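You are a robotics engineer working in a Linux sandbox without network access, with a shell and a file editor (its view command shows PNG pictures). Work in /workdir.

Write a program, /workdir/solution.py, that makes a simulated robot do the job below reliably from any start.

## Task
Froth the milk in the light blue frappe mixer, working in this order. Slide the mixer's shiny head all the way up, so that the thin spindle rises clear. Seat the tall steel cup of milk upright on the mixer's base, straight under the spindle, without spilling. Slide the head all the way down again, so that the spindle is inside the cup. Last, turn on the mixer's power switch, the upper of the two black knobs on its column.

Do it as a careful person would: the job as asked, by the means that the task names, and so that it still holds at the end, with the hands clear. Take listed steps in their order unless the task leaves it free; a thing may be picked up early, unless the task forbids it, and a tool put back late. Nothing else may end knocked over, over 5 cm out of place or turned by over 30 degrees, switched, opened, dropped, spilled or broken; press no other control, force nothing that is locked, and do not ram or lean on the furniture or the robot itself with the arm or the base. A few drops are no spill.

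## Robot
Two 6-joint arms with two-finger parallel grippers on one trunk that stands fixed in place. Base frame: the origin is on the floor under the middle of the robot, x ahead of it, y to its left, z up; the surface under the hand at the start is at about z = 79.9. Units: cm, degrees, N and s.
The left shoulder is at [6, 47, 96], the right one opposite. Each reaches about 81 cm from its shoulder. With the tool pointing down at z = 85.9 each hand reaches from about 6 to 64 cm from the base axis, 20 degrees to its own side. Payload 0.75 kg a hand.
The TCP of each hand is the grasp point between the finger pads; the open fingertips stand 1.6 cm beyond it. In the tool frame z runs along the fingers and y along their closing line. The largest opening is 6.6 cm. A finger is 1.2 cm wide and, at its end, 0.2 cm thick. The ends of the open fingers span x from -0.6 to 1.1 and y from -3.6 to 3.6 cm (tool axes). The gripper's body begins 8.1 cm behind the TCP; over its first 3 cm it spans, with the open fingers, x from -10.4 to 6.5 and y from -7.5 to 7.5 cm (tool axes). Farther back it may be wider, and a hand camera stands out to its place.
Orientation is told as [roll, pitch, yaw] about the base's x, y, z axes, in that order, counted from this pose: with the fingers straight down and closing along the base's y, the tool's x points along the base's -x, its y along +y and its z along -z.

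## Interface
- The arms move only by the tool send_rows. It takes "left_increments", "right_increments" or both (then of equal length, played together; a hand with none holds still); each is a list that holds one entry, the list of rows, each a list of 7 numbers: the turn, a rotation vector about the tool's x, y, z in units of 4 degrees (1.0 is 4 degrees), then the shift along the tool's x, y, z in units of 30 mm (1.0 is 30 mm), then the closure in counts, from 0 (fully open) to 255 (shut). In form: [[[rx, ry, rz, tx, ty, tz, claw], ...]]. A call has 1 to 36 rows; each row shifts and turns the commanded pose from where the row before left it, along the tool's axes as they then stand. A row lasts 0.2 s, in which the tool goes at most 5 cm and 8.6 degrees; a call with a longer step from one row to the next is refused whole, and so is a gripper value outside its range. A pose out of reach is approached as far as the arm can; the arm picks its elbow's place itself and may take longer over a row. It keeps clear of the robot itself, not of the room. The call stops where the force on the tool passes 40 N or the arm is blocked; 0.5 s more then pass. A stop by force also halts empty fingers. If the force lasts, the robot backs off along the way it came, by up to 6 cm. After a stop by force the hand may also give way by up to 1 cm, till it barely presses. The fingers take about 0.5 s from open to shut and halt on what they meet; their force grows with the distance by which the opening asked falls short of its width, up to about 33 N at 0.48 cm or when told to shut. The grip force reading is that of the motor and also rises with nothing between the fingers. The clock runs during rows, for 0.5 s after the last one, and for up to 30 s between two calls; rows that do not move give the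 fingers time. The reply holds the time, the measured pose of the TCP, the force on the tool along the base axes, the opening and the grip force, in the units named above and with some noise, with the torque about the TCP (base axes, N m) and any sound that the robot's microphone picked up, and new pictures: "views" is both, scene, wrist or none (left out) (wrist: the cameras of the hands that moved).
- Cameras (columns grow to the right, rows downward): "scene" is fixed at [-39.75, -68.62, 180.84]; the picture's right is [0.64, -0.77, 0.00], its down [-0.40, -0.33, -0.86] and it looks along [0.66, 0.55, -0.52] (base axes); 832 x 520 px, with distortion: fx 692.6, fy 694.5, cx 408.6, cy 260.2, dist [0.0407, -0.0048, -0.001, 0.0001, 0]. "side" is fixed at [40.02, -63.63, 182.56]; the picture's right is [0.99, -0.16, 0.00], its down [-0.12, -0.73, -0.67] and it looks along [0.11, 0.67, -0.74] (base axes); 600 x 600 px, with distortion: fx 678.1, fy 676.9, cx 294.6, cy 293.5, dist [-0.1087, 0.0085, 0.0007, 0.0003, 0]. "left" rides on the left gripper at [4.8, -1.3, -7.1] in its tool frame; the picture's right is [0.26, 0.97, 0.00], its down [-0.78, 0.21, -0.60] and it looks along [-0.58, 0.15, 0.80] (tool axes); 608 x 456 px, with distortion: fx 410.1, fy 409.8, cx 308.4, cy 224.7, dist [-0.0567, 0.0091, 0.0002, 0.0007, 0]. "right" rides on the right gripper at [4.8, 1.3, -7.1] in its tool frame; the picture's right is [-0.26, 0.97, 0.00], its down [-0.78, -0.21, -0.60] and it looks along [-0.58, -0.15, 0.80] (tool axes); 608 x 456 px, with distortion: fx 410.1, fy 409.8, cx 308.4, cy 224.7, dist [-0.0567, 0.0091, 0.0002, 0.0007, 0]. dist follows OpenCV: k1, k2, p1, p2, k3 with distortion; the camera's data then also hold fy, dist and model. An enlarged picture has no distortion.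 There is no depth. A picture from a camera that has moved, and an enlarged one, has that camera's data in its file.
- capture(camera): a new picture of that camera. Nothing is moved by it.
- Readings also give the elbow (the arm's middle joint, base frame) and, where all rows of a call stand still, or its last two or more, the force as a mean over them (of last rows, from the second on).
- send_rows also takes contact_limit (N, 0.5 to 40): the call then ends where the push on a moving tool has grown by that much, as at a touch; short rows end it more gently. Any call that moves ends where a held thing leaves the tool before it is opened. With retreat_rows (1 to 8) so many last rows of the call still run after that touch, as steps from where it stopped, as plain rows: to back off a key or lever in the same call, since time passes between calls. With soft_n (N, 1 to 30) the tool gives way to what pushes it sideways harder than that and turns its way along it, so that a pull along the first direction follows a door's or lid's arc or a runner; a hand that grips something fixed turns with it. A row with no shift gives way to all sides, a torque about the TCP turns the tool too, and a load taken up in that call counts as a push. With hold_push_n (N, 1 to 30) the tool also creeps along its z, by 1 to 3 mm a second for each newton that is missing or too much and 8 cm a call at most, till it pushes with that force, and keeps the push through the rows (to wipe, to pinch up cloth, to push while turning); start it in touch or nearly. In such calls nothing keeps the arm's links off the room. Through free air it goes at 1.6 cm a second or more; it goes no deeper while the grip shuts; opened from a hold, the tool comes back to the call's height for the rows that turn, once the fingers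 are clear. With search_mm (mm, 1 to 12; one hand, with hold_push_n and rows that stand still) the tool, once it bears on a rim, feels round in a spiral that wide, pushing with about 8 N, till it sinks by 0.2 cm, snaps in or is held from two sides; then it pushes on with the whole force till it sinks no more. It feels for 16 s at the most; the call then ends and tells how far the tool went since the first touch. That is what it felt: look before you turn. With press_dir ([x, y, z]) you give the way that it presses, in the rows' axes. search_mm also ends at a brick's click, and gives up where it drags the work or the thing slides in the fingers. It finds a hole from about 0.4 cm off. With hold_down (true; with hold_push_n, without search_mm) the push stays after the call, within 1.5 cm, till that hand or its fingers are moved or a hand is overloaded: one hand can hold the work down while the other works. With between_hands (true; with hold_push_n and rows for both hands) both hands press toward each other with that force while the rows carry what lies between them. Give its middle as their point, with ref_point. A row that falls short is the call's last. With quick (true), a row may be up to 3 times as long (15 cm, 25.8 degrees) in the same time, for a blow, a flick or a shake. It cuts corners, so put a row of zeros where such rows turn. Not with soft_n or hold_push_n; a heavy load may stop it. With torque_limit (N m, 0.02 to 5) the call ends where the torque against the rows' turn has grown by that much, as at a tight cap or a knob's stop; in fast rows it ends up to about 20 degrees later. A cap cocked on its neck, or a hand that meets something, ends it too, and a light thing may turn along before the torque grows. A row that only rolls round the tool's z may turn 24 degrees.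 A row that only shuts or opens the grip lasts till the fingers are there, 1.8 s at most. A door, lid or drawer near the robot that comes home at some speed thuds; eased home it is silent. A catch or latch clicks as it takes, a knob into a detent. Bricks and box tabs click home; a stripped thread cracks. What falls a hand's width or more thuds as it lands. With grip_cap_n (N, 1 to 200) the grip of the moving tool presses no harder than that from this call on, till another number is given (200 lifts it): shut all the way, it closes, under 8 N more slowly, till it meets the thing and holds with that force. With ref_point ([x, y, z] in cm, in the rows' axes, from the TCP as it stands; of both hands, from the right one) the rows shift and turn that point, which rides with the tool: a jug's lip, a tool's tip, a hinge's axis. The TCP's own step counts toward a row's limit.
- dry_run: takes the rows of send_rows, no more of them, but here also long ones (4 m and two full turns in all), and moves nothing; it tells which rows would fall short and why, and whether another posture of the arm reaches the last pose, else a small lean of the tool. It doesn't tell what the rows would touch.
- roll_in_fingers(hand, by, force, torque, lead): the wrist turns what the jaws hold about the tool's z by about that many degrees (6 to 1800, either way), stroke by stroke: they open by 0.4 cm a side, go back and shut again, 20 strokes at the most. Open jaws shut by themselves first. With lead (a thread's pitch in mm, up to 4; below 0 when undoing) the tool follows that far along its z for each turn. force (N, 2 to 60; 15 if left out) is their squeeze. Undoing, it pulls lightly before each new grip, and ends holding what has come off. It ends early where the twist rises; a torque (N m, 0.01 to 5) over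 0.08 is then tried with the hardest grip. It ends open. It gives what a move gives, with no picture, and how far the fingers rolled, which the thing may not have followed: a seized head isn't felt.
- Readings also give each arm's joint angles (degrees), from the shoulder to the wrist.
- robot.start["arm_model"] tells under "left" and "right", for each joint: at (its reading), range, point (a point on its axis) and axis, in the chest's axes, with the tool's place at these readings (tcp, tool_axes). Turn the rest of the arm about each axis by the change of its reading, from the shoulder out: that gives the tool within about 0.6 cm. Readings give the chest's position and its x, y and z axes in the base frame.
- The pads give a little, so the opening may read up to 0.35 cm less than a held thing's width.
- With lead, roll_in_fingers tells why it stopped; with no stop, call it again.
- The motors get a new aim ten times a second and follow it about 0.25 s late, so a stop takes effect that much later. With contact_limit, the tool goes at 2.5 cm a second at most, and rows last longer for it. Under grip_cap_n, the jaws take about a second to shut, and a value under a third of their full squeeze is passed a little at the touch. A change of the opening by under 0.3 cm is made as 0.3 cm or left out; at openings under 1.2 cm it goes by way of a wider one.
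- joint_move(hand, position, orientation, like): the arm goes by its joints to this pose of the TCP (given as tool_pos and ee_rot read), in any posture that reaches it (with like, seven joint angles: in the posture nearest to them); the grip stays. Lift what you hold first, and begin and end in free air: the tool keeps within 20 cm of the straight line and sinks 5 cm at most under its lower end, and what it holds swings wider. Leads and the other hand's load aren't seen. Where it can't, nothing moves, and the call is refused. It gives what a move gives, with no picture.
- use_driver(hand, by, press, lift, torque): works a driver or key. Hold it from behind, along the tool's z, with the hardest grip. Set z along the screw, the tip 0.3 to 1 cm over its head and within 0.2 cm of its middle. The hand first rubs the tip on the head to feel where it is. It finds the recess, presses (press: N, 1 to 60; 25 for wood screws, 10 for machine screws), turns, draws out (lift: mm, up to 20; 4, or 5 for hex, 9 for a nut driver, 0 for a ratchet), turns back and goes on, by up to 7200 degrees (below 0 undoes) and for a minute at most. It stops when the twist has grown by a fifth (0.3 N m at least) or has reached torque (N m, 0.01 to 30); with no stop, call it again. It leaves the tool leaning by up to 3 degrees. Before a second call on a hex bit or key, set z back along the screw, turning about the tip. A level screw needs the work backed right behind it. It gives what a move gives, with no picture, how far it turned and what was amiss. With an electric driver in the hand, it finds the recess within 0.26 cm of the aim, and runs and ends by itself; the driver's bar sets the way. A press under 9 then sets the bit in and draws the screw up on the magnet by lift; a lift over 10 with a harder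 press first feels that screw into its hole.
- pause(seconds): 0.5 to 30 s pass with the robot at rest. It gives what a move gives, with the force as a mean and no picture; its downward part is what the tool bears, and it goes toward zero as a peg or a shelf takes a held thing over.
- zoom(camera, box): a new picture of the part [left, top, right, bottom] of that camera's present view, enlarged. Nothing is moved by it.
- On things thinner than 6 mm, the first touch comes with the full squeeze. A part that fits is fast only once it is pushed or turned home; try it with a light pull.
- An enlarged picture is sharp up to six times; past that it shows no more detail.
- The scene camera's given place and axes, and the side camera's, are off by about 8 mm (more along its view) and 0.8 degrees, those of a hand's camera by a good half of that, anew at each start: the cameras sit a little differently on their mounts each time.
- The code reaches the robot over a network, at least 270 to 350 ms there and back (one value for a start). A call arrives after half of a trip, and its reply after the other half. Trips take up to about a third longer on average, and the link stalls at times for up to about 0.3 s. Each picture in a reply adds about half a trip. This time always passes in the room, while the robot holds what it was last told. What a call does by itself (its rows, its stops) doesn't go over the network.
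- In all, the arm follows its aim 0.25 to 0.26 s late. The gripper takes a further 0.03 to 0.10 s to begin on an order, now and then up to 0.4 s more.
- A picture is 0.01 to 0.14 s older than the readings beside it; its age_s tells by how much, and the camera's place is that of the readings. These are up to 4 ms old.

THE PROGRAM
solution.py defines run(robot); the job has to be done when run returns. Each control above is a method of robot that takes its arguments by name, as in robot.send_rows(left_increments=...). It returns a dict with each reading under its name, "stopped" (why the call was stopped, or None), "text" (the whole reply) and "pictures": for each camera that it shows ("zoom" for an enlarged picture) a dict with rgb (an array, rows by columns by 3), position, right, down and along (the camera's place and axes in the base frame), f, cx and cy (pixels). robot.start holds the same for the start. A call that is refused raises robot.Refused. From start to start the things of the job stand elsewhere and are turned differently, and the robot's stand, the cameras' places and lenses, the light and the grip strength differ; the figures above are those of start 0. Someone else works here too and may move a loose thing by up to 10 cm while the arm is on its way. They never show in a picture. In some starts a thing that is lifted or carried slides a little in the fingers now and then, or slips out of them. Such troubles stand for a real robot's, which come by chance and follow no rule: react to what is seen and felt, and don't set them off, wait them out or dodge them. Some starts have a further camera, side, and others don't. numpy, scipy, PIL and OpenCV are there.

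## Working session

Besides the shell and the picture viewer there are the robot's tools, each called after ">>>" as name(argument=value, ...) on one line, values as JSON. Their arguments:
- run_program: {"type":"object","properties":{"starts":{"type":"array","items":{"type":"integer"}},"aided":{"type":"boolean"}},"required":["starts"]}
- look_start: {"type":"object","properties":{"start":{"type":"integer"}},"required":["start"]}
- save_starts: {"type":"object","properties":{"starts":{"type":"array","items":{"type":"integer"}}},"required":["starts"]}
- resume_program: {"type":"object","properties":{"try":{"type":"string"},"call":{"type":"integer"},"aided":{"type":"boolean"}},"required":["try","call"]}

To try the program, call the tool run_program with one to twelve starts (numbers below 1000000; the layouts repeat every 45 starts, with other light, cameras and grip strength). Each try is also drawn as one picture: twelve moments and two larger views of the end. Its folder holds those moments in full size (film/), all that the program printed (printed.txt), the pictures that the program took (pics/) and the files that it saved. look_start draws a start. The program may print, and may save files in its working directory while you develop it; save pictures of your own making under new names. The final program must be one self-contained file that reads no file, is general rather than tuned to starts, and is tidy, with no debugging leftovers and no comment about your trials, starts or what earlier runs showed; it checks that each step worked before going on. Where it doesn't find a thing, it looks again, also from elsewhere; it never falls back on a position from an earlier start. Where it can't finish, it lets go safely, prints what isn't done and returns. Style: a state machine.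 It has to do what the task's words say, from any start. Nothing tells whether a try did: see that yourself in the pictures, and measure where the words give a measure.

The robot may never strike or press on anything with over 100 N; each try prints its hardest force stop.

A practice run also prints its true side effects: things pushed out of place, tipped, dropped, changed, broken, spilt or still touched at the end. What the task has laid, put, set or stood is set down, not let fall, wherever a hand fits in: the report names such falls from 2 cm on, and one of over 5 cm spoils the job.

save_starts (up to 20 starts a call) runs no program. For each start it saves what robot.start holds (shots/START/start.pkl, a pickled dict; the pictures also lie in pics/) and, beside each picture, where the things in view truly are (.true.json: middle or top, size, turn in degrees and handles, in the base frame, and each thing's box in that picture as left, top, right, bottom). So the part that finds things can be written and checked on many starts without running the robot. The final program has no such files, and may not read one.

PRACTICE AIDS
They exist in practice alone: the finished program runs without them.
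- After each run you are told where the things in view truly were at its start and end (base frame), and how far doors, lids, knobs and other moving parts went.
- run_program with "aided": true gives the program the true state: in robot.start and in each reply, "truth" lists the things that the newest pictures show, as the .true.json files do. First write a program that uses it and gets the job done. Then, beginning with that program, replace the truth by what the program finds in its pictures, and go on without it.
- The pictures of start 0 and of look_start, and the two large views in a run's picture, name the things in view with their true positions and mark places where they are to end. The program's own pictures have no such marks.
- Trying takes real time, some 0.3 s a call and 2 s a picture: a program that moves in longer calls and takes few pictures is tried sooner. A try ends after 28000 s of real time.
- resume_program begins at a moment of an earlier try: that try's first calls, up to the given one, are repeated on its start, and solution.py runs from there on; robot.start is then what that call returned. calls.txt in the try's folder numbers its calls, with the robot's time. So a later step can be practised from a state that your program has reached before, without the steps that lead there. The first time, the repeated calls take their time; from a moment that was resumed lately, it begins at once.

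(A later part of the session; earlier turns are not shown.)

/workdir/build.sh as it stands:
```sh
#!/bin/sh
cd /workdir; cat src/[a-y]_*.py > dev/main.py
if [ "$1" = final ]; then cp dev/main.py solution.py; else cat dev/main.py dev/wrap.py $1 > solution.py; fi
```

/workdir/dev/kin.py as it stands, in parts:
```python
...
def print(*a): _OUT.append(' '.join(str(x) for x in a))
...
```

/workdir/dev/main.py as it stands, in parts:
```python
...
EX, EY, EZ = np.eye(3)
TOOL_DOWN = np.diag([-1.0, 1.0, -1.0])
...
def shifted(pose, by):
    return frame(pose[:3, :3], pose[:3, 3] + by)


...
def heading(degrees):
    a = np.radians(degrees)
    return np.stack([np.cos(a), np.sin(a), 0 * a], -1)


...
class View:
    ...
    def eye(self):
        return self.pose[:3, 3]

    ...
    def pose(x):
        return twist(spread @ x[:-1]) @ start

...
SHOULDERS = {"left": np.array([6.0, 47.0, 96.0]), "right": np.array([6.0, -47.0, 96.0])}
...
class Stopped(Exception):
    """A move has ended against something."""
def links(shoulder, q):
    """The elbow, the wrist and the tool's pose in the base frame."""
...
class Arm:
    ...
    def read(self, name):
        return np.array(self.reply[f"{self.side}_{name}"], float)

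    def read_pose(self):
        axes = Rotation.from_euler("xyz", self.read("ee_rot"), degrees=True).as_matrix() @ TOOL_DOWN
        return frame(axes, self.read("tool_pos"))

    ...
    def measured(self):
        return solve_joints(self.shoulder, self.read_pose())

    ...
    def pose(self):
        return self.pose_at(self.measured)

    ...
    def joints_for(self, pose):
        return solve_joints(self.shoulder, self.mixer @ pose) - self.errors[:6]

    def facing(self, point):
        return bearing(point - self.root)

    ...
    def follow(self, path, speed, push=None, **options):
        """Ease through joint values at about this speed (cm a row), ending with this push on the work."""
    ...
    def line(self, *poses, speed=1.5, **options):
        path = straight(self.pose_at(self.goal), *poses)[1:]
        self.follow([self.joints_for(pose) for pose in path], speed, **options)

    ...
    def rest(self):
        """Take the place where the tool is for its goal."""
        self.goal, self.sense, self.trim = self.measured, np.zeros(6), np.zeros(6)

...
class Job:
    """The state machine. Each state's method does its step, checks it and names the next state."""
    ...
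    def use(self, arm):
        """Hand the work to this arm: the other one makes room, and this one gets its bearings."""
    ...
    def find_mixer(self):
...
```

```bash
cd /workdir && grep -A3 "grip<carry_cup.* w 0\." runs/019_start5/out.txt | head -5 | cut -c1-150; cat > dev/x20.py <<'E'
def body(job):
    job.find_mixer(); a = job.arms[0]; job.use(a)
    job.cup = np.array([5.1, 14.7, -3])
    res = []
    for q2 in (32, 38, 45):
        for speed in (0.25, 0.6, 1.3, 2.5, 4.5):
            q = np.array([-30, 58 - q2 / 2, q2, -12, 55, 12.])
            for k in range(3):
                try:
                    a.follow([q + [-8, 0, 0, 0, 0, 0][1:] + [0][0] * 0] if 0 else [q + [2, 2, 0, 0, 0, 0]], 0.8); break
                except Stopped as e: res.append('(ext %d)' % a.measured[2])
            try: a.follow([q - [0, 0, 1, 0, 0, 0]], 1)
            except Stopped as e: res.append('(up)')
            try:
                a.follow([q + [0, -10, 20, 0, 0, 0]], speed); r = 'ok %d' % norm(a.read('contact_force'))
            except Stopped as e: r = 'STOP %s q2=%d' % (str(e)[11:17], a.measured[2])
            res.append('q2 %d v %.2f %s;' % (q2, speed, r))
        res.append('\n')
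    for k in range(3):
        try: a.follow([np.array([-30, 42, 32, -12, 55, 12.])], 0.8); break
        except Stopped: pass
    for k in range(10):
        try: a.follow([a.goal + [0, -1, 2, 0, 0, 0]], 0.3); r = ''
        except Stopped: r = 'S'
        res.append('%s%d:%d' % (r, a.measured[2], a.read('contact_force') @ heading(-30)))
    print(*res)
E
./build.sh dev/x20.py
```

```text
110.7 l grip<carry_cup [8.5 22.2 9.1] e [0.1 -0.1 0.5] F [-10 5 3] w 0.36 q [-26 56 36 15 45 -22] C[8.6 18.2 -2.5] t6 h-23 H12.0 K0.0
112.6 l line<bring_cup [8.4 22.1 10.3] e [0.1 -0.1 0.3] F [-3 1 -11] w 0.36 q [-26 56 34 14 48 -21] C[8.5 18.2 -1.5] t6 h-24 H12.0 K0.0
114.2 l settle<bring_cup [8.4 22.4 9.7] e [0. 0.2 -0.2] F [22 -11 -6] w 0.36 q [-26 56 34 14 48 -21] C[8.4 18.5 -2.1] t5 h-24 H12.0 K0.0
119.8 l line<bring_cup [-13. 18.3 9.9] e [0.1 0.2 -0. ] F [14 -10 -7] w 0.36 q [-39 17 103 33 19 -43] C[-13.8 14.7 -1.8] t5 h-36 H12.0 K0.0
--
```

>>> run_program(starts=[3], aided=true)

```text
start 3: the program ran to its end; ended at 198 s after 77 calls; force stops 7, the hardest at 40 N; side effects: none; picture: runs/021_start3/film.png
truly, at the start (base frame, cm): mixer head middle [61.8, -4.3, 106.8], slid to 12.0 (shut 0.0, open 12.0); tall mixer cup middle [64.6, 11.9, 85.7], turned -58.0 degrees; mixer cup stand top [60.8, -4.4, 82.9], turned -88.0 degrees; power switch of the frappe mixer middle [70.0, -13.6, 105.4], turned to 0.0 degrees (shut 0.0, open 90.0); juicer cover middle [47.6, 51.0, 117.4], turned to 0.0 degrees (shut 0.0, open 95.0); sparkling water key middle [51.7, -47.7, 114.4], slid to -0.0 (shut 0.0, open 0.4); still water key middle [51.3, -37.7, 114.4], slid to -0.0 (shut 0.0, open 0.4); juicer start key middle [47.7, 48.3, 131.9], slid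 to -0.0 (shut 0.0, open 0.4); power switch of the orange juicer middle [47.3, 37.2, 131.9], turned to 90.0 degrees (shut 0.0, open 90.0); right squeezing drum middle [57.8, 44.6, 118.9], turned to -0.0 degrees (shut 0.0, open 360.0); left squeezing drum middle [57.3, 58.6, 118.9], turned to -0.0 degrees (shut 0.0, open 360.0); soda gas valve middle [66.9, -58.2, 113.9], turned to 0.0 degrees (shut 0.0, open 180.0); peel drawer middle [53.6, 61.4, 88.4], slid to 0.0 (shut 0.0, open 11.0); power switch of the cream whipper middle [54.0, -78.1, 99.9], turned to 90.0 degrees (shut 0.0, open 90.0); white-lidded ginseng canister middle [28.1, 80.7, 88.1], turned -88.0 degrees
truly, at the end (base frame, cm): mixer head middle [61.8, -4.3, 106.8], slid to 12.0 (shut 0.0, open 12.0); tall mixer cup middle [64.6, 11.9, 85.7], turned -58.0 degrees; mixer cup stand top [60.8, -4.4, 82.9], turned -88.0 degrees; power switch of the frappe mixer middle [70.0, -13.6, 105.4], turned to 0.0 degrees (shut 0.0, open 90.0); sparkling water key middle [51.7, -47.7, 114.4], slid to -0.0 (shut 0.0, open 0.4); still water key middle [51.3, -37.7, 114.4], slid to -0.0 (shut 0.0, open 0.4); mixer spindle middle [60.8, -4.4, 90.9], turned to 0.0 degrees (shut 0.0, open 360.0); mixer speed knob middle [69.9, -13.1, 98.4], turned to 0.0 degrees (shut 0.0, open 90.0); right squeezing drum middle [57.8, 44.6, 118.9], turned to -0.0 degrees (shut 0.0, open 360.0); power switch of the orange juicer middle [47.3, 37.2, 131.9], turned to 90.0 degrees (shut 0.0, open 90.0); soda gas valve middle [66.9, -58.2, 113.9], turned to 0.0 degrees (shut 0.0, open 180.0); juicer cover middle [47.6, 51.0, 117.4], turned to 0.0 degrees (shut 0.0, open 95.0); power switch of the cream whipper middle [54.0, -78.1, 99.9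], turned to 90.0 degrees (shut 0.0, open 90.0); juicer start key middle [47.7, 48.3, 131.9], slid to -0.0 (shut 0.0, open 0.4)
truly, parts that move: mixer head slides from 0 (shut) to 120 (open) mm: 120 at the start, 120 to 120 on the way, 120 at the end; power switch of the frappe mixer turns from 0 (shut) to 90 (open) degrees: 0 at the start, 0 to 0 on the way, 0 at the end; juicer cover turns from 0 (shut) to 95 (open) degrees: 0 at the start, 0 to 0 on the way, 0 at the end; sparkling water key slides from 0 (shut) to 4 (open) mm: -0 at the start, -0 to -0 on the way, -0 at the end; still water key slides from 0 (shut) to 4 (open) mm: -0 at the start, -0 to -0 on the way, -0 at the end; juicer start key slides from 0 (shut) to 4 (open) mm: -0 at the start, -0 to -0 on the way, -0 at the end; power switch of the orange juicer turns from 0 (shut) to 90 (open) degrees: 90 at the start, 90 to 90 on the way, 90 at the end; right squeezing drum turns from 0 (shut) to 360 (open) degrees: -0 at the start, -0 to -0 on the way, -0 at the end
q2 32 v 0.25 STOP row 6  q2=32; q2 32 v 0.60 ok 31; (up) q2 32 v 1.30 ok 32; (up) q2 32 v 2.50 ok 33; (up) q2 32 v 4.50 ok 31; 
 q2 38 v 0.25 ok 29; q2 38 v 0.60 ok 30; q2 38 v 1.30 ok 28; (up) q2 38 v 2.50 ok 28; q2 38 v 4.50 ok 30; 
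 q2 45 v 0.25 ok 27; q2 45 v 0.60 ok 27; q2 45 v 1.30 ok 26; q2 45 v 2.50 ok 25; q2 45 v 4.50 ok 27; 
 S32:-11 S34:20 35:21 37:36 39:36 41:34 43:24 46:34 48:32 49:31
[0, 0, 0, 0, 0, 0, 0, 0, 0] stops 7
```

```bash
cd /workdir && cat > dev/x21.py <<'E'
def stairs(a0, b0, rise, back):
    path = np.linspace(a0, b0, 2 + int(abs(b0 - a0)[1] / rise))
    for a, b in zip(path, path[1:]):
        mid = (a + b) / 2; mid[1:3] = np.minimum(a, b)[1:3] - back
        yield mid
        yield b
def body(job):
    job.find_mixer(); a = job.arms[0]; job.use(a)
    res = []
    near, far = np.array([-27, 42, 58, 0, 20, 0.]), np.array([-27, 57, 28, 0, 35, 0.])
    def go(q):
        for k in range(4):
            try: a.follow(list(stairs(a.goal, q, 8, 0.3)), 1); return
            except Stopped: res.append('(x)')
    a.follow([near - [0, 20, -20, 0, 0, 0]], 3); go(near)
    for rise, back, speed in ((0, 0, 1), (0.7, 0.1, 0.3), (0.7, 0.1, 0.15), (0.7, 0.2, 0.3), (1.2, 0.1, 0.4), (1.2, 0.2, 0.4), (0.4, 0.1, 0.15), (0, 0, 0.4)):
        res.append('\n%s:' % ((rise, back, speed),))
        for q in (far, near):
            t = a.reply['t']
            try:
                a.follow(list(stairs(a.goal, q, rise, back)) if rise else [q], speed); res.append('ok F%d %ds e%s' % (a.read('contact_force') @ heading(-27), a.reply['t'] - t, (a.measured - q)[1:3].round(1)))
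            except Stopped as e: res.append('STOP q2=%d' % a.measured[2]); go(q)
    print(*res)
E
./build.sh dev/x21.py
```

```text
(no output)
```

>>> run_program(starts=[3], aided=true)

```text
start 3: the program ran to its end; ended at 517 s after 103 calls; force stops 23, the hardest at 40 N; side effects: none; picture: runs/022_start3/film.png
truly, at the start (base frame, cm): mixer head middle [61.8, -4.3, 106.8], slid to 12.0 (shut 0.0, open 12.0); tall mixer cup middle [64.6, 11.9, 85.7], turned -58.0 degrees; mixer cup stand top [60.8, -4.4, 82.9], turned -88.0 degrees; power switch of the frappe mixer middle [70.0, -13.6, 105.4], turned to 0.0 degrees (shut 0.0, open 90.0); juicer cover middle [47.6, 51.0, 117.4], turned to 0.0 degrees (shut 0.0, open 95.0); sparkling water key middle [51.7, -47.7, 114.4], slid to -0.0 (shut 0.0, open 0.4); still water key middle [51.3, -37.7, 114.4], slid to -0.0 (shut 0.0, open 0.4); juicer start key middle [47.7, 48.3, 131.9], slid to -0.0 (shut 0.0, open 0.4); power switch of the orange juicer middle [47.3, 37.2, 131.9], turned to 90.0 degrees (shut 0.0, open 90.0); right squeezing drum middle [57.8, 44.6, 118.9], turned to -0.0 degrees (shut 0.0, open 360.0); left squeezing drum middle [57.3, 58.6, 118.9], turned to -0.0 degrees (shut 0.0, open 360.0); soda gas valve middle [66.9, -58.2, 113.9], turned to 0.0 degrees (shut 0.0, open 180.0); peel drawer middle [53.6, 61.4, 88.4], slid to 0.0 (shut 0.0, open 11.0); power switch of the cream whipper middle [54.0, -78.1, 99.9], turned to 90.0 degrees (shut 0.0, open 90.0); white-lidded ginseng canister middle [28.1, 80.7, 88.1], turned -88.0 degrees
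truly, at the end (base frame, cm): mixer head middle [61.8, -4.3, 106.8], slid to 12.0 (shut 0.0, open 12.0); tall mixer cup middle [64.6, 11.9, 85.7], turned -58.0 degrees; mixer cup stand top [60.8, -4.4, 82.9], turned -88.0 degrees; power switch of the frappe mixer middle [70.0, -13.6, 105.4], turned to 0.0 degrees (shut 0.0, open 90.0); sparkling water key middle [51.7, -47.7, 114.4], slid to -0.0 (shut 0.0, open 0.4); still water key middle [51.3, -37.7, 114.4], slid to -0.0 (shut 0.0, open 0.4); mixer speed knob middle [69.9, -13.1, 98.4], turned to 0.0 degrees (shut 0.0, open 90.0); mixer spindle middle [60.8, -4.4, 90.9], turned to 0.0 degrees (shut 0.0, open 360.0); right squeezing drum middle [57.8, 44.6, 118.9], turned to -0.0 degrees (shut 0.0, open 360.0); soda gas valve middle [66.9, -58.2, 113.9], turned to 0.0 degrees (shut 0.0, open 180.0); power switch of the orange juicer middle [47.3, 37.2, 131.9], turned to 90.0 degrees (shut 0.0, open 90.0); power switch of the cream whipper middle [54.0, -78.1, 99.9], turned to 90.0 degrees (shut 0.0, open 90.0)
truly, parts that move: mixer head slides from 0 (shut) to 120 (open) mm: 120 at the start, 120 to 120 on the way, 120 at the end; power switch of the frappe mixer turns from 0 (shut) to 90 (open) degrees: 0 at the start, 0 to 0 on the way, 0 at the end; juicer cover turns from 0 (shut) to 95 (open) degrees: 0 at the start, 0 to 0 on the way, 0 at the end; sparkling water key slides from 0 (shut) to 4 (open) mm: -0 at the start, -0 to -0 on the way, -0 at the end; still water key slides from 0 (shut) to 4 (open) mm: -0 at the start, -0 to -0 on the way, -0 at the end; juicer start key slides from 0 (shut) to 4 (open) mm: -0 at the start, -0 to -0 on the way, -0 at the end; power switch of the orange juicer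 turns from 0 (shut) to 90 (open) degrees: 90 at the start, 90 to 90 on the way, 90 at the end; right squeezing drum turns from 0 (shut) to 360 (open) degrees: -0 at the start, -0 to -0 on the way, -0 at the end

(0, 0, 1): ok F-35 3s e[-0.1 -0.4] STOP q2=28 (x) (x) 
(0.7, 0.1, 0.3): ok F-35 41s e[-0.2 -2. ] STOP q2=28 (x) (x) 
(0.7, 0.1, 0.15): ok F8 82s e[ 0.  -2.6] STOP q2=27 (x) (x) (x) 
(0.7, 0.2, 0.3): ok F2 47s e[ 0.1 -0.4] STOP q2=29 
(1.2, 0.1, 0.4): ok F-36 29s e[-0.5 -0.3] STOP q2=28 (x) 
(1.2, 0.2, 0.4): ok F-34 31s e[-0.7 -0. ] STOP q2=28 (x) (x) (x) 
(0.4, 0.1, 0.15): ok F14 91s e[ 0.1 -0.6] STOP q2=27 
(0, 0, 0.4): ok F-35 6s e[-1.3 -0.5] STOP q2=29 (x) (x) (x) (x)
[0, 0, 0, 0, 0, 0, 0, 0, 0] stops 23
```

```bash
cd /workdir && python3 -c "
import pickle,numpy as np
np.set_printoptions(precision=1,suppress=True)
for run,ang in (('022',-27),):
  L=[e for e in pickle.load(open(f'runs/{run}_start3/log.pkl','rb')) if 'r' in e and e['side']=='left']
  for e in L[6:38]:
    F=np.array(e['r']['left_contact_force']); T=np.array(e['r']['left_ft_torque']); h=np.array([np.cos(np.radians(ang)),np.sin(np.radians(ang)),0])
    print(e['r']['t'],e['q'][1:3],'%.0f %.0f'%(F@h,F[2]),(e['r']['stopped'] or '')[11:18],(e['r']['stopped'] or '')[125:230])
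"
```

```text
57.4 [56.9 27.6] -36 -6  
58.9 [56.1 28.7] -34 -6 row 4 ( anded pose is now the measured one
62.7 [48.2 29.1] -17 -6 row 15  manded pose is now the measured one
66.7 [40.7 31.1] -22 -11 row 16  manded pose is now the measured one
73.3 [41.2 56.6] 4 6  
115.1 [56.8 26. ] -35 -5  
120.7 [54.6 28.8] -23 -6 row 24  manded pose is now the measured one
122.4 [52.  27.9] -7 -2 row 5 ( anded pose is now the measured one
125.1 [47.1 28. ] 16 7 row 9 ( anded pose is now the measured one
134.3 [41.2 57.4] 5 6  
216.3 [57.  25.4] 9 7  
223.0 [55.5 27.7] -10 -3 row 30  manded pose is now the measured one
225.4 [50.2 28.3] -22 -6 row 8 ( anded pose is now the measured one
227.8 [46. 28.] 13 7 row 8 ( anded pose is now the measured one
229.2 [45.  28.9] -33 -12 row 3 ( anded pose is now the measured one
236.7 [41.7 57.6] -0 4  
284.6 [57.1 27.6] 3 3  
290.2 [55.2 29.8] 9 5 row 24  manded pose is now the measured one
301.3 [41.3 57.8] 4 6  
330.5 [56.5 27.7] -36 -4  
333.0 [55.  28.8] -26 -6 row 9 ( anded pose is now the measured one
335.4 [50.2 28.2] 8 4 row 8 ( anded pose is now the measured one
345.6 [41.1 57.8] -4 2  
377.3 [56.3 28. ] -34 -5  
379.0 [55.9 28.5] -17 -2 row 4 ( anded pose is now the measured one
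381.8 [50.  28.5] -33 -9 row 10  manded pose is now the measured one
383.2 [48.8 28.9] -9 -2 row 3 ( anded pose is now the measured one
386.1 [43. 28.] -22 -8 row 11  manded pose is now the measured one
393.4 [41.8 57.5] 7 6  
485.3 [57.1 27.4] 14 6  
490.2 [56.6 27.5] -9 -3 row 20  manded pose is now the measured one
502.2 [40.8 57.5] 3 6  
```

```bash
cd /workdir && cat > dev/x22.py <<'E'
def stairs(a0, b0, rise, back):
    path = np.linspace(a0, b0, 2 + int(abs(b0 - a0)[1] / rise))
    for a, b in zip(path, path[1:]):
        mid = (a + b) / 2; mid[1:3] = np.minimum(a, b)[1:3] - back
        yield mid
        yield b
def bring(job, poses):
    a = job.arm; res = []
    top = shifted(poses[0], EZ * 1.2)
    a.line(top, push=EZ * 3)
    out = heading(a.facing(top[:3, 3]))
    for more in (0, 1.8):
        far = a.joints_for(shifted(top, EX * more)); near = a.joints_for(shifted(top, -EX * 5))
        res.append('\nq2 %d:' % far[2])
        def pre():
            for k in range(1, 9): a.follow([a.goal + [0, -0.02, 0.02, 0, 0, 0]], 1) if k % 2 else None
            a.follow([a.goal + [0, -0.08, 0.08, 0, 0, 0]], 1); a.follow([near], 1.3)
        def jm():
            P = links(a.shoulder, near + [0, -2, -0.4, 0, 0, 0])[2]
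            a.reply = a.robot.joint_move(hand=a.side, position=P[:3, 3].tolist(), orientation=Rotation.from_matrix(P[:3, :3] @ TOOL_DOWN).as_euler('xyz', degrees=True).tolist())
            a.command = P; a.goal = near
            if a.reply['stopped']: a.command = a.read_pose(); a.rest(); raise Stopped(a.reply['stopped'])
        ways = {'1.3': lambda: a.follow([near], 1.3), '0.6': lambda: a.follow([near], 0.6), '0.25': lambda: a.follow([near], 0.25), '3': lambda: a.follow([near], 3), 'pre': pre,
                's.7': lambda: a.follow(list(stairs(a.goal, near, 0.7, 0.1)), 0.3), 's1.2': lambda: a.follow(list(stairs(a.goal, near, 1.2, 0.2)), 0.4), 'soft': lambda: a.follow([near], 1.3, soft_n=30),
                '1.3b': lambda: a.follow([near], 1.3), '0.6b': lambda: a.follow([near], 0.6)}
        if more: ways['jm'] = jm
        for name, way in ways.items():
            for k in range(3):
                try: a.follow([far], 0.8); break
                except Stopped: res.append('(x)')
            try: way(); res.append('%s ok %d;' % (name, a.read('contact_force') @ out))
            except Stopped as e: res.append('%s STOP %s q2=%d;' % (name, str(e)[11:17], a.measured[2]))
    print(*res, a.opening)
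    raise KeyError
Job.bring_cup = bring
def body(job):
    with contextlib.suppress(KeyError): job.run()
E
./build.sh dev/x22.py
```

```text
(no output)
```

>>> run_program(starts=[3], aided=true)

```text
start 3: the program ran to its end; ended at 192 s after 104 calls; force stops 21, the hardest at 40 N; side effects: mixer cup is still touched; picture: runs/023_start3/film.png
truly, at the start (base frame, cm): mixer head middle [61.8, -4.3, 106.8], slid to 12.0 (shut 0.0, open 12.0); tall mixer cup middle [64.6, 11.9, 85.7], turned -58.0 degrees; mixer cup stand top [60.8, -4.4, 82.9], turned -88.0 degrees; power switch of the frappe mixer middle [70.0, -13.6, 105.4], turned to 0.0 degrees (shut 0.0, open 90.0); juicer cover middle [47.6, 51.0, 117.4], turned to 0.0 degrees (shut 0.0, open 95.0); sparkling water key middle [51.7, -47.7, 114.4], slid to -0.0 (shut 0.0, open 0.4); still water key middle [51.3, -37.7, 114.4], slid to -0.0 (shut 0.0, open 0.4); juicer start key middle [47.7, 48.3, 131.9], slid to -0.0 (shut 0.0, open 0.4); power switch of the orange juicer middle [47.3, 37.2, 131.9], turned to 90.0 degrees (shut 0.0, open 90.0); right squeezing drum middle [57.8, 44.6, 118.9], turned to -0.0 degrees (shut 0.0, open 360.0); left squeezing drum middle [57.3, 58.6, 118.9], turned to -0.0 degrees (shut 0.0, open 360.0); soda gas valve middle [66.9, -58.2, 113.9], turned to 0.0 degrees (shut 0.0, open 180.0); peel drawer middle [53.6, 61.4, 88.4], slid to 0.0 (shut 0.0, open 11.0); power switch of the cream whipper middle [54.0, -78.1, 99.9], turned to 90.0 degrees (shut 0.0, open 90.0); white-lidded ginseng canister middle [28.1, 80.7, 88.1], turned -88.0 degrees
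truly, at the end (base frame, cm): mixer head middle [61.8, -4.3, 118.8], slid to 0.0 (shut 0.0, open 12.0); tall mixer cup middle [65.9, 12.1, 86.2], turned -62.0 degrees; mixer cup stand top [60.8, -4.4, 82.9], turned -88.0 degrees; power switch of the frappe mixer middle [70.0, -13.6, 105.4], turned to 0.0 degrees (shut 0.0, open 90.0); mixer spindle middle [60.8, -4.4, 102.9], turned to 0.0 degrees (shut 0.0, open 360.0); sparkling water key middle [51.7, -47.7, 114.4], slid to -0.0 (shut 0.0, open 0.4); mixer speed knob middle [69.9, -13.1, 98.4], turned to 0.0 degrees (shut 0.0, open 90.0); still water key middle [51.3, -37.7, 114.4], slid to -0.0 (shut 0.0, open 0.4); soda gas valve middle [66.9, -58.2, 113.9], turned to 0.0 degrees (shut 0.0, open 180.0); power switch of the cream whipper middle [54.0, -78.1, 99.9], turned to 90.0 degrees (shut 0.0, open 90.0); top tool drawer middle [39.4, 27.0, 60.7], slid to 0.0 (shut 0.0, open 52.0)
truly, parts that move: mixer head slides from 0 (shut) to 120 (open) mm: 120 at the start, -0 to 120 on the way, 0 at the end; power switch of the frappe mixer turns from 0 (shut) to 90 (open) degrees: 0 at the start, 0 to 0 on the way, 0 at the end; juicer cover turns from 0 (shut) to 95 (open) degrees: 0 at the start, 0 to 0 on the way, 0 at the end; sparkling water key slides from 0 (shut) to 4 (open) mm: -0 at the start, -0 to -0 on the way, -0 at the end; still water key slides from 0 (shut) to 4 (open) mm: -0 at the start, -0 to -0 on the way, -0 at the end; juicer start key slides from 0 (shut) to 4 (open) mm: -0 at the start, -0 to -0 on the way, -0 at the end; power switch of the orange juicer turns from 0 (shut) to 90 (open) degrees: 90 at the start, 90 to 90 on the way, 90 at the end; right squeezing drum turns from 0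 (shut) to 360 (open) degrees: -0 at the start, -0 to -0 on the way, -0 at the end

q2 43: 1.3 STOP row 3  q2=45; 0.6 STOP row 4  q2=44; 0.25 STOP row 6  q2=43; 3 STOP row 3  q2=45; pre STOP row 3  q2=44; s.7 STOP row 5  q2=41; s1.2 STOP row 9  q2=43; soft STOP row 4  q2=45; 1.3b STOP row 4  q2=43; 0.6b STOP row 4  q2=43; 
q2 30: 1.3 STOP row 3  q2=31; 0.6 STOP row 3  q2=30; 0.25 STOP row 4  q2=32; 3 STOP row 3  q2=32; pre STOP row 2  q2=30; s.7 STOP row 7  q2=29; s1.2 STOP row 7  q2=30; soft STOP row 3  q2=32; 1.3b STOP row 3  q2=30; 0.6b STOP row 4  q2=31; jm STOP ft han q2=37; 0.48
[1, 1, 1, 1, 0, 0, 0, 0, 0] stops 20
```

```bash
cd /workdir && cat > an20.py <<'E'
import sys,pickle,glob; sys.path.insert(0,'dev')
from main import *
np.set_printoptions(suppress=True,linewidth=200,precision=1)
def jac(side,q):
    P=links(SHOULDERS[side],q)[2]; J=[]
    for s in np.eye(6)*0.01:
        Q=links(SHOULDERS[side],q+s)[2]
        J.append(np.r_[(Q-P)[:3,3]/100,Rotation.from_matrix(Q[:3,:3]@P[:3,:3].T).as_rotvec()]/np.radians(0.01))
    return np.array(J)
def tau(e):
    s=e['side']; return jac(s,e['q'])@np.r_[e['r'][s+'_contact_force'],e['r'][s+'_ft_torque']]
if __name__=='__main__':
  L=[e for e in pickle.load(open(glob.glob(f'runs/{sys.argv[1]}*')[0]+'/log.pkl','rb')) if 'r' in e and e['side']==sys.argv[2]]
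  for p,e in list(zip(L,L[1:]))[int(sys.argv[3]):int(sys.argv[4])]:
    F=np.array(e['r'][e['side']+'_contact_force'])
    print(e['tag'][:6],e['q'][1:3].round(),'dq',(e['q']-p['q'])[[1,2,4]],'lead',(e['cmd']-e['q'])[[1,2,4]].round(2).tolist(),'tau',tau(e)[[1,2,4]],'F %d %d'%(F@heading(e['q'][0]),F[2]),'S' if e['r']['stopped'] else '')
E
python3 an20.py 020_start3 left 0 32
```

```text
travel [11. 82.] dq [ 25.5 -18.9 -12.9] lead [0.29, -1.07, -0.64] tau [0.7 5.1 3.7] F -17 -4 
travel [-1. 97.] dq [-11.8  14.5  -4.2] lead [-1.59, 0.11, -0.32] tau [ 1.1 -3.1 -2.2] F 14 1 
travel [11. 93.] dq [ 11.9  -3.5 -11.3] lead [0.27, -0.82, -0.33] tau [-0.1  3.8  2.5] F -13 0 
travel [33. 60.] dq [ 22.7 -33.8  43.5] lead [-0.32, -0.07, -0.24] tau [1.5 5.5 4.4] F -24 -5 
travel [30. 75.] dq [ -3.6  15.  -36.1] lead [-2.44, 0.48, -0.54] tau [ 0.1 -5.2 -3.4] F 23 0 
grip<c [30. 75.] dq [-0.1  0.3 -0.3] lead [-2.37, 0.17, -0.25] tau [ 1.7 -2.  -1.8] F 13 -2 
line<c [47. 48.] dq [ 17.1 -27.3   9.5] lead [0.12, -1.15, 0.38] tau [3.  7.1 5.2] F -32 -4 
settle [47. 48.] dq [ 0.3 -0.2 -0. ] lead [-0.13, -0.4, -0.32] tau [2.  6.  4.7] F -28 -2 
line<c [50. 47.] dq [ 3.2 -0.7 -3. ] lead [0.1, -0.81, -0.11] tau [0.8 4.6 4. ] F -24 1 
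grip<c [50. 47.] dq [ 0.1 -0.1 -0. ] lead [0.04, -0.73, -0.09] tau [1.3 6.1 4.9] F -33 0 
line<b [50. 45.] dq [ 0.1 -2.2  2.8] lead [-3.54, -0.27, -0.58] tau [ 5.8  2.  -0.6] F 9 -9 
line<b [49. 47.] dq [-1.4  2.6 -1.5] lead [0.0, 0.0, 0.0] tau [4.3 7.9 5.4] F -32 -5 S
line<b [50. 47.] dq [ 0.5 -0.3 -0.9] lead [-0.32, 1.77, -1.18] tau [-2.1 -1.8 -0.6] F 4 3 
line<b [50. 48.] dq [ 0.4  1.  -1.7] lead [-0.29, 1.76, -0.81] tau [-5.7 -6.1 -2.9] F 17 8 
relax< [50. 47.] dq [-0.  -0.5  0.1] lead [-1.48, 0.23, -0.28] tau [5.7 6.6 3.6] F -19 -7 
grip<c [50. 47.] dq [-0.  -0.1 -0.2] lead [-1.47, 0.34, -0.09] tau [ 1.2 -0.7 -0.8] F 9 -1 
line<c [29. 75.] dq [-21.2  27.9  -7. ] lead [-1.9, 0.67, -0.27] tau [ 0.8 -5.2 -3.4] F 25 0 
travel [32. 60.] dq [  3.6 -14.9  37.8] lead [0.33, 0.33, 0.06] tau [1.4 5.8 4.7] F -24 -5 
grip<l [32. 60.] dq [ 0.2 -0.3  0.3] lead [0.16, 0.66, -0.22] tau [0.6 4.2 3.6] F -19 -3 
travel [31. 72.] dq [ -1.8  12.4 -35.3] lead [-1.84, 0.53, -0.15] tau [ 0.2 -5.6 -3.7] F 26 0 
grip<c [31. 72.] dq [ 0. -0.  0.] lead [-1.85, 0.57, -0.19] tau [ 0.2 -4.9 -3.4] F 22 0 
line<c [50. 41.] dq [ 19.  -31.2  11.8] lead [-0.15, 1.33, -0.66] tau [3.7 7.2 5.4] F -33 -5 
settle [50. 42.] dq [ 0.2  0.7 -0.4] lead [-0.37, 2.32, -0.79] tau [-0.9  0.7  0.9] F -8 1 
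line<c [53. 42.] dq [ 3.  -0.4 -2.7] lead [0.05, 1.28, -0.79] tau [0.1 2.6 2.7] F -15 1 
grip<c [53. 41.] dq [ 0.2 -0.4  0.4] lead [-0.17, 1.72, -1.22] tau [1.9 6.3 5.3] F -34 -1 
line<b [53. 40.] dq [-0.2 -1.2  1.8] lead [-3.57, 0.94, -0.69] tau [8.7 5.3 1.3] F 0 -13 
settle [53. 40.] dq [-0.2 -0.4  0.3] lead [-3.35, 0.79, -0.75] tau [ 5.8  1.4 -1. ] F 15 -8 
line<b [52. 41.] dq [-0.9  1.1 -0.6] lead [0.0, 0.0, 0.0] tau [4.9 8.2 6. ] F -35 -6 S
line<b [53. 42.] dq [ 0.7  1.1 -2. ] lead [-0.33, 1.63, -1.06] tau [-3.3 -2.7 -1. ] F 5 5 
line<b [53. 43.] dq [-0.   0.9 -1.1] lead [-0.14, 1.35, -0.72] tau [-6.8 -7.1 -3.7] F 21 9 
relax< [53. 42.] dq [ 0.  -0.7  0.3] lead [-1.43, 0.78, -0.43] tau [-1.2 -3.8 -3. ] F 21 1 
grip<c [52. 42.] dq [-0.1  0.2 -0.3] lead [-1.37, 0.62, -0.11] tau [-1.2 -4.2 -3.5] F 24 1 
```

```bash
cd /workdir && cat > dev/x23.py <<'E'
def bring(job, poses):
    a = job.arm; res = []
    top = shifted(poses[0], EZ * 0.5)
    a.line(top, push=EZ * 3)
    out = heading(a.facing(top[:3, 3]))
    for more, steps, v in ((0, [(0, -0.4), (-1.5, -1.1), (-1.38, -1.6), (-1.38, 2.6)], 0.6), (1.5, [(0, -0.4), (-1.5, -1.1), (-1.38, -1.6), (-1.38, 2.6)], 0.6),
                 (1.2, [(0, -0.3), (-1., -.7), (-0.88, -1.1), (-0.88, 1.7)], 0.4)):
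      for split in (1, 0):
        far = a.joints_for(shifted(top, EX * more))
        for k in range(3):
            try: a.follow([far], 0.8); break
            except Stopped: res.append('(x)')
        res.append('\nq2 %d split %d:' % (far[2], split))
        for k in range(5):
            path = [a.goal + [0, s, e, 0, -s - e, 0] for s, e in steps]
            try:
                if split: n = 'A'; a.follow(path[:3], v); f = a.read('contact_force') @ out; n = 'B'; a.follow(path[3:], 1)
                else: n = 'C'; f = 0; a.follow(path, v / 2)
                res.append('%d z%.1f F%d,%d;' % (a.measured[2], a.pose[2, 3], f, a.read('contact_force') @ out))
            except Stopped as e: res.append('STOP %s %s %d;' % (n, str(e)[11:17], a.measured[2]))
    print(*res, a.opening)
    raise KeyError
Job.bring_cup = bring
def body(job):
    with contextlib.suppress(KeyError): job.run()
E
./build.sh dev/x23.py
```

```text
(no output)
```

>>> run_program(starts=[3], aided=true)

```text
start 3: the program ran to its end; ended at 225 s after 97 calls; force stops 14, the hardest at 40 N; side effects: mixer cup is still touched; picture: runs/024_start3/film.png
truly, at the start (base frame, cm): mixer head middle [61.8, -4.3, 106.8], slid to 12.0 (shut 0.0, open 12.0); tall mixer cup middle [64.6, 11.9, 85.7], turned -58.0 degrees; mixer cup stand top [60.8, -4.4, 82.9], turned -88.0 degrees; power switch of the frappe mixer middle [70.0, -13.6, 105.4], turned to 0.0 degrees (shut 0.0, open 90.0); juicer cover middle [47.6, 51.0, 117.4], turned to 0.0 degrees (shut 0.0, open 95.0); sparkling water key middle [51.7, -47.7, 114.4], slid to -0.0 (shut 0.0, open 0.4); still water key middle [51.3, -37.7, 114.4], slid to -0.0 (shut 0.0, open 0.4); juicer start key middle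 [47.7, 48.3, 131.9], slid to -0.0 (shut 0.0, open 0.4); power switch of the orange juicer middle [47.3, 37.2, 131.9], turned to 90.0 degrees (shut 0.0, open 90.0); right squeezing drum middle [57.8, 44.6, 118.9], turned to -0.0 degrees (shut 0.0, open 360.0); left squeezing drum middle [57.3, 58.6, 118.9], turned to -0.0 degrees (shut 0.0, open 360.0); soda gas valve middle [66.9, -58.2, 113.9], turned to 0.0 degrees (shut 0.0, open 180.0); peel drawer middle [53.6, 61.4, 88.4], slid to 0.0 (shut 0.0, open 11.0); power switch of the cream whipper middle [54.0, -78.1, 99.9], turned to 90.0 degrees (shut 0.0, open 90.0); white-lidded ginseng canister middle [28.1, 80.7, 88.1], turned -88.0 degrees
truly, at the end (base frame, cm): mixer head middle [61.8, -4.3, 118.8], slid to 0.0 (shut 0.0, open 12.0); tall mixer cup middle [67.0, 11.5, 93.0], turned -62.0 degrees; mixer cup stand top [60.8, -4.4, 82.9], turned -88.0 degrees; power switch of the frappe mixer middle [70.0, -13.6, 105.4], turned to 0.0 degrees (shut 0.0, open 90.0); mixer spindle middle [60.8, -4.4, 102.9], turned to 0.0 degrees (shut 0.0, open 360.0); sparkling water key middle [51.7, -47.7, 114.4], slid to -0.0 (shut 0.0, open 0.4); mixer speed knob middle [69.9, -13.1, 98.4], turned to 0.0 degrees (shut 0.0, open 90.0); still water key middle [51.3, -37.7, 114.4], slid to -0.0 (shut 0.0, open 0.4); soda gas valve middle [66.9, -58.2, 113.9], turned to 0.0 degrees (shut 0.0, open 180.0); right squeezing drum middle [57.8, 44.6, 118.9], turned to -0.0 degrees (shut 0.0, open 360.0); power switch of the cream whipper middle [54.0, -78.1, 99.9], turned to 90.0 degrees (shut 0.0, open 90.0)
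truly, parts that move: mixer head slides from 0 (shut) to 120 (open) mm: 120 at the start, -0 to 120 on the way, 0 at the end; power switch of the frappe mixer turns from 0 (shut) to 90 (open) degrees: 0 at the start, 0 to 0 on the way, 0 at the end; juicer cover turns from 0 (shut) to 95 (open) degrees: 0 at the start, 0 to 0 on the way, 0 at the end; sparkling water key slides from 0 (shut) to 4 (open) mm: -0 at the start, -0 to -0 on the way, -0 at the end; still water key slides from 0 (shut) to 4 (open) mm: -0 at the start, -0 to -0 on the way, -0 at the end; juicer start key slides from 0 (shut) to 4 (open) mm: -0 at the start, -0 to -0 on the way, -0 at the end; power switch of the orange juicer turns from 0 (shut) to 90 (open) degrees: 90 at the start, 90 to 90 on the way, 90 at the end; right squeezing drum turns from 0 (shut) to 360 (open) degrees: -0 at the start, -0 to -0 on the way, -0 at the end

q2 43 split 1: 46 z9.7 F-14,30; 49 z9.5 F-13,25; 52 z9.3 F-7,32; 54 z9.8 F-5,25; 57 z9.8 F0,24; 
q2 43 split 0: 46 z9.7 F0,22; 49 z10.0 F0,36; 51 z10.4 F0,31; 54 z9.8 F0,17; 57 z9.8 F0,29; 
q2 34 split 1: STOP A row 5  32; STOP A row 7  31; STOP A row 5  31; STOP A row 7  29; 32 z15.5 F-14,6; 
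q2 34 split 0: 36 z11.0 F0,24; STOP C row 11 35; STOP C row 5  36; STOP C row 11 35; STOP C row 7  34; 
q2 36 split 1: STOP A row 7  36; STOP A row 7  35; 37 z13.2 F22,13; 38 z13.8 F-5,31; 39 z13.9 F11,16; 
q2 36 split 0: STOP C row 7  35; STOP C row 9  33; STOP C row 6  33; STOP C row 8  33; 35 z16.3 F0,27; 0.27
[1, 1, 1, 1, 0, 0, 0, 0, 0] stops 14
```

```bash
cd /workdir && sed -n '196,290p' src/c_vision.py; python3 - <<'E'
import glob,re,numpy as np
for d in sorted(glob.glob('runs/0*')):
    try: L=open(d+'/out.txt').read().split('grip<carry')[0]
    except: continue
    C=[np.array(m.split(),float) for m in re.findall(r'C\[([^\]]*)\] t',L)]
    if C and np.linalg.norm(C[0]-C[-1])>0.5: print(d,C[0],C[-1])
E
```

```text
def cup_outline(eye, feet):
    """Points and tangents for cups that stand at these feet: the rim (32), foot and sides."""
    facing = np.degrees(np.arctan2(eye[1] - feet[:, 1], eye[0] - feet[:, 0]))[:, None]
    angle = facing + np.r_[np.arange(32) * 11.25, np.linspace(-70, 70, 9), [-85] * 4, [85] * 4]
    radius = np.r_[[RIM_RADIUS] * 32, [CUP_RADIUS] * 9, [4, 4, 3.8, 3.6] * 2]
    height = np.r_[[CUP_HEIGHT] * 32, [0.1] * 9, [1, 2.5, 8.5, 10] * 2]
    points = feet[:, None] + radius[:, None] * heading(angle) + height[:, None] * EZ
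    tangents = heading(angle + 90)
    tangents[:, 41:] = EZ
    return points, tangents


def support(places):
    """The height of what a cup would stand on at these places."""
    places = np.asarray(places)[..., :2]
    return np.where(((places > BASE[0, :2]) & (places < BASE[1, :2])).all(-1), 0.0, COUNTER)


def line_scores(view, field, points, tangents):
    """How well the edges in the picture run along these tangents, from -1 to 1, and which are seen."""
    pixels = view.project(points)
    across = view.across(np.cross(tangents, points - view.eye))
    return (sample(field, pixels) * doubled(across)).sum(-1), sample(view.free, pixels)


def edge_field(view, sigma, contrast):
    direction, energy = view.grain(sigma)
    return direction / (energy + contrast ** 2 / sigma)[..., None]


def cup_scores(view, field, feet):
    scores, seen = line_scores(view, field, *cup_outline(view.eye, feet))
    ends = np.r_[6:11, 22:27]
    rim = (scores * seen)[:, :32].sum(1) / np.maximum(seen[:, :32].sum(1), 26)
    rim_ends = (scores * seen)[:, ends].sum(1) / np.maximum(seen[:, ends].sum(1), 7)
    body = ((scores * seen)[:, 32:].sum(1) + 0.5) / (seen[:, 32:].sum(1) + 2)
    return 0.5 * rim + 0.25 * rim_ends + 0.25 * body


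def fit_rim(view, foot):
    """The foot of an upright cup, moved on its level till its rim fits the picture."""
    scale = view.pixels_per_cm(foot + EZ * CUP_HEIGHT)
    direction, _ = view.grain(np.clip(0.08 * scale, 0.8, 3))
    points, tangents = (a[0, :32] for a in cup_outline(view.eye, foot[None]))
    x = np.zeros(2)
    for width in np.maximum(np.array([0.5, 0.3, 0.2]) * scale, 2):
        pixels = view.project(points + [*x, 0])
        across = view.across(np.cross(tangents, points - view.eye))
        offsets = np.linspace(-width, width, 21)
        lines = pixels[:, None] + offsets[:, None] * across[:, None]
        _, offset = peaks(offsets, (sample(direction, lines) * doubled(across)[:, None]).sum(-1))
        edges = pixels + offset[:, None] * across
        across = across * (sample(view.free, lines).min(1, keepdims=True) > 0.99)
        x = least_squares(lambda x: np.r_[softened(
            ((view.project(points + [*x, 0]) - edges) * across).sum(1), width / 2) / 2, x], x).x
    return foot + [*x, 0]


def find_cups(view, area, count=1):
    """The likeliest feet of the cup within an area (two corners), each with a score up to 1."""
    scale = view.pixels_per_cm(np.r_[np.mean(area, 0), CUP_HEIGHT + COUNTER])
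    grid = np.stack(np.meshgrid(*(np.arange(a, b, 0.4) for a, b in zip(*area))), -1).reshape(-1, 2)
    feet = np.c_[grid, support(grid)]
    field = edge_field(view, np.clip(0.2 * scale, 1, 4), 0.03)
    scores = np.concatenate([cup_scores(view, field, part) for part in np.array_split(feet, 1 + len(feet) // 4000)])
    field = edge_field(view, np.clip(0.1 * scale, 0.8, 2.5), 0.03)
    found = []
    for _ in range(count + 2):
        foot = feet[scores.argmax()]
        scores[norm(feet - foot, axis=1) < 2.5] = -1
        foot = fit_rim(view, foot)
        found.append((cup_scores(view, field, foot[None])[0], foot))
    return sorted(found, key=lambda cup: -cup[0])[:count]


HANDLE_ANGLES = np.arange(0, 360, 3)


def handle_votes(view, foot):
    """For each of HANDLE_ANGLES, how much the picture speaks for the cup's handle pointing there."""
    radius = np.r_[np.linspace(4.0, 6.2, 8), [6.8] * 8]
    height = np.r_[[10.2] * 8, np.linspace(3.2, 9.0, 8)]
    outward = heading(HANDLE_ANGLES)[:, None]
    points = foot + radius[:, None] * outward + height[:, None] * EZ
    tangents = np.where((radius < 6.5)[:, None], outward, EZ)
    field = edge_field(view, np.clip(0.25 * view.pixels_per_cm(foot + 9 * EZ), 1, 6), 0.06)
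    scores, seen = line_scores(view, field, points, tangents)
    towards_eye = points[..., None, :] + np.arange(1, 16)[:, None] * unit(view.eye - points)[..., None, :] - foot
    hidden = ((norm(towards_eye[..., :2], axis=-1) < CUP_RADIUS) & (towards_eye[..., 2] < CUP_HEIGHT)).any(-1)
    return ((scores - 0.25) * seen * ~hidden).sum(1)


def head_lift(view):
    """How far the head stands above its lowest place, with a score up to 1."""
runs/016_start6 [-12.6  16.8  -2.9] [-12.1  17.1  -2.9]
runs/017_start7 [-10.4  26.2  -3.1] [ 2.3  0.7 -0.1]
```

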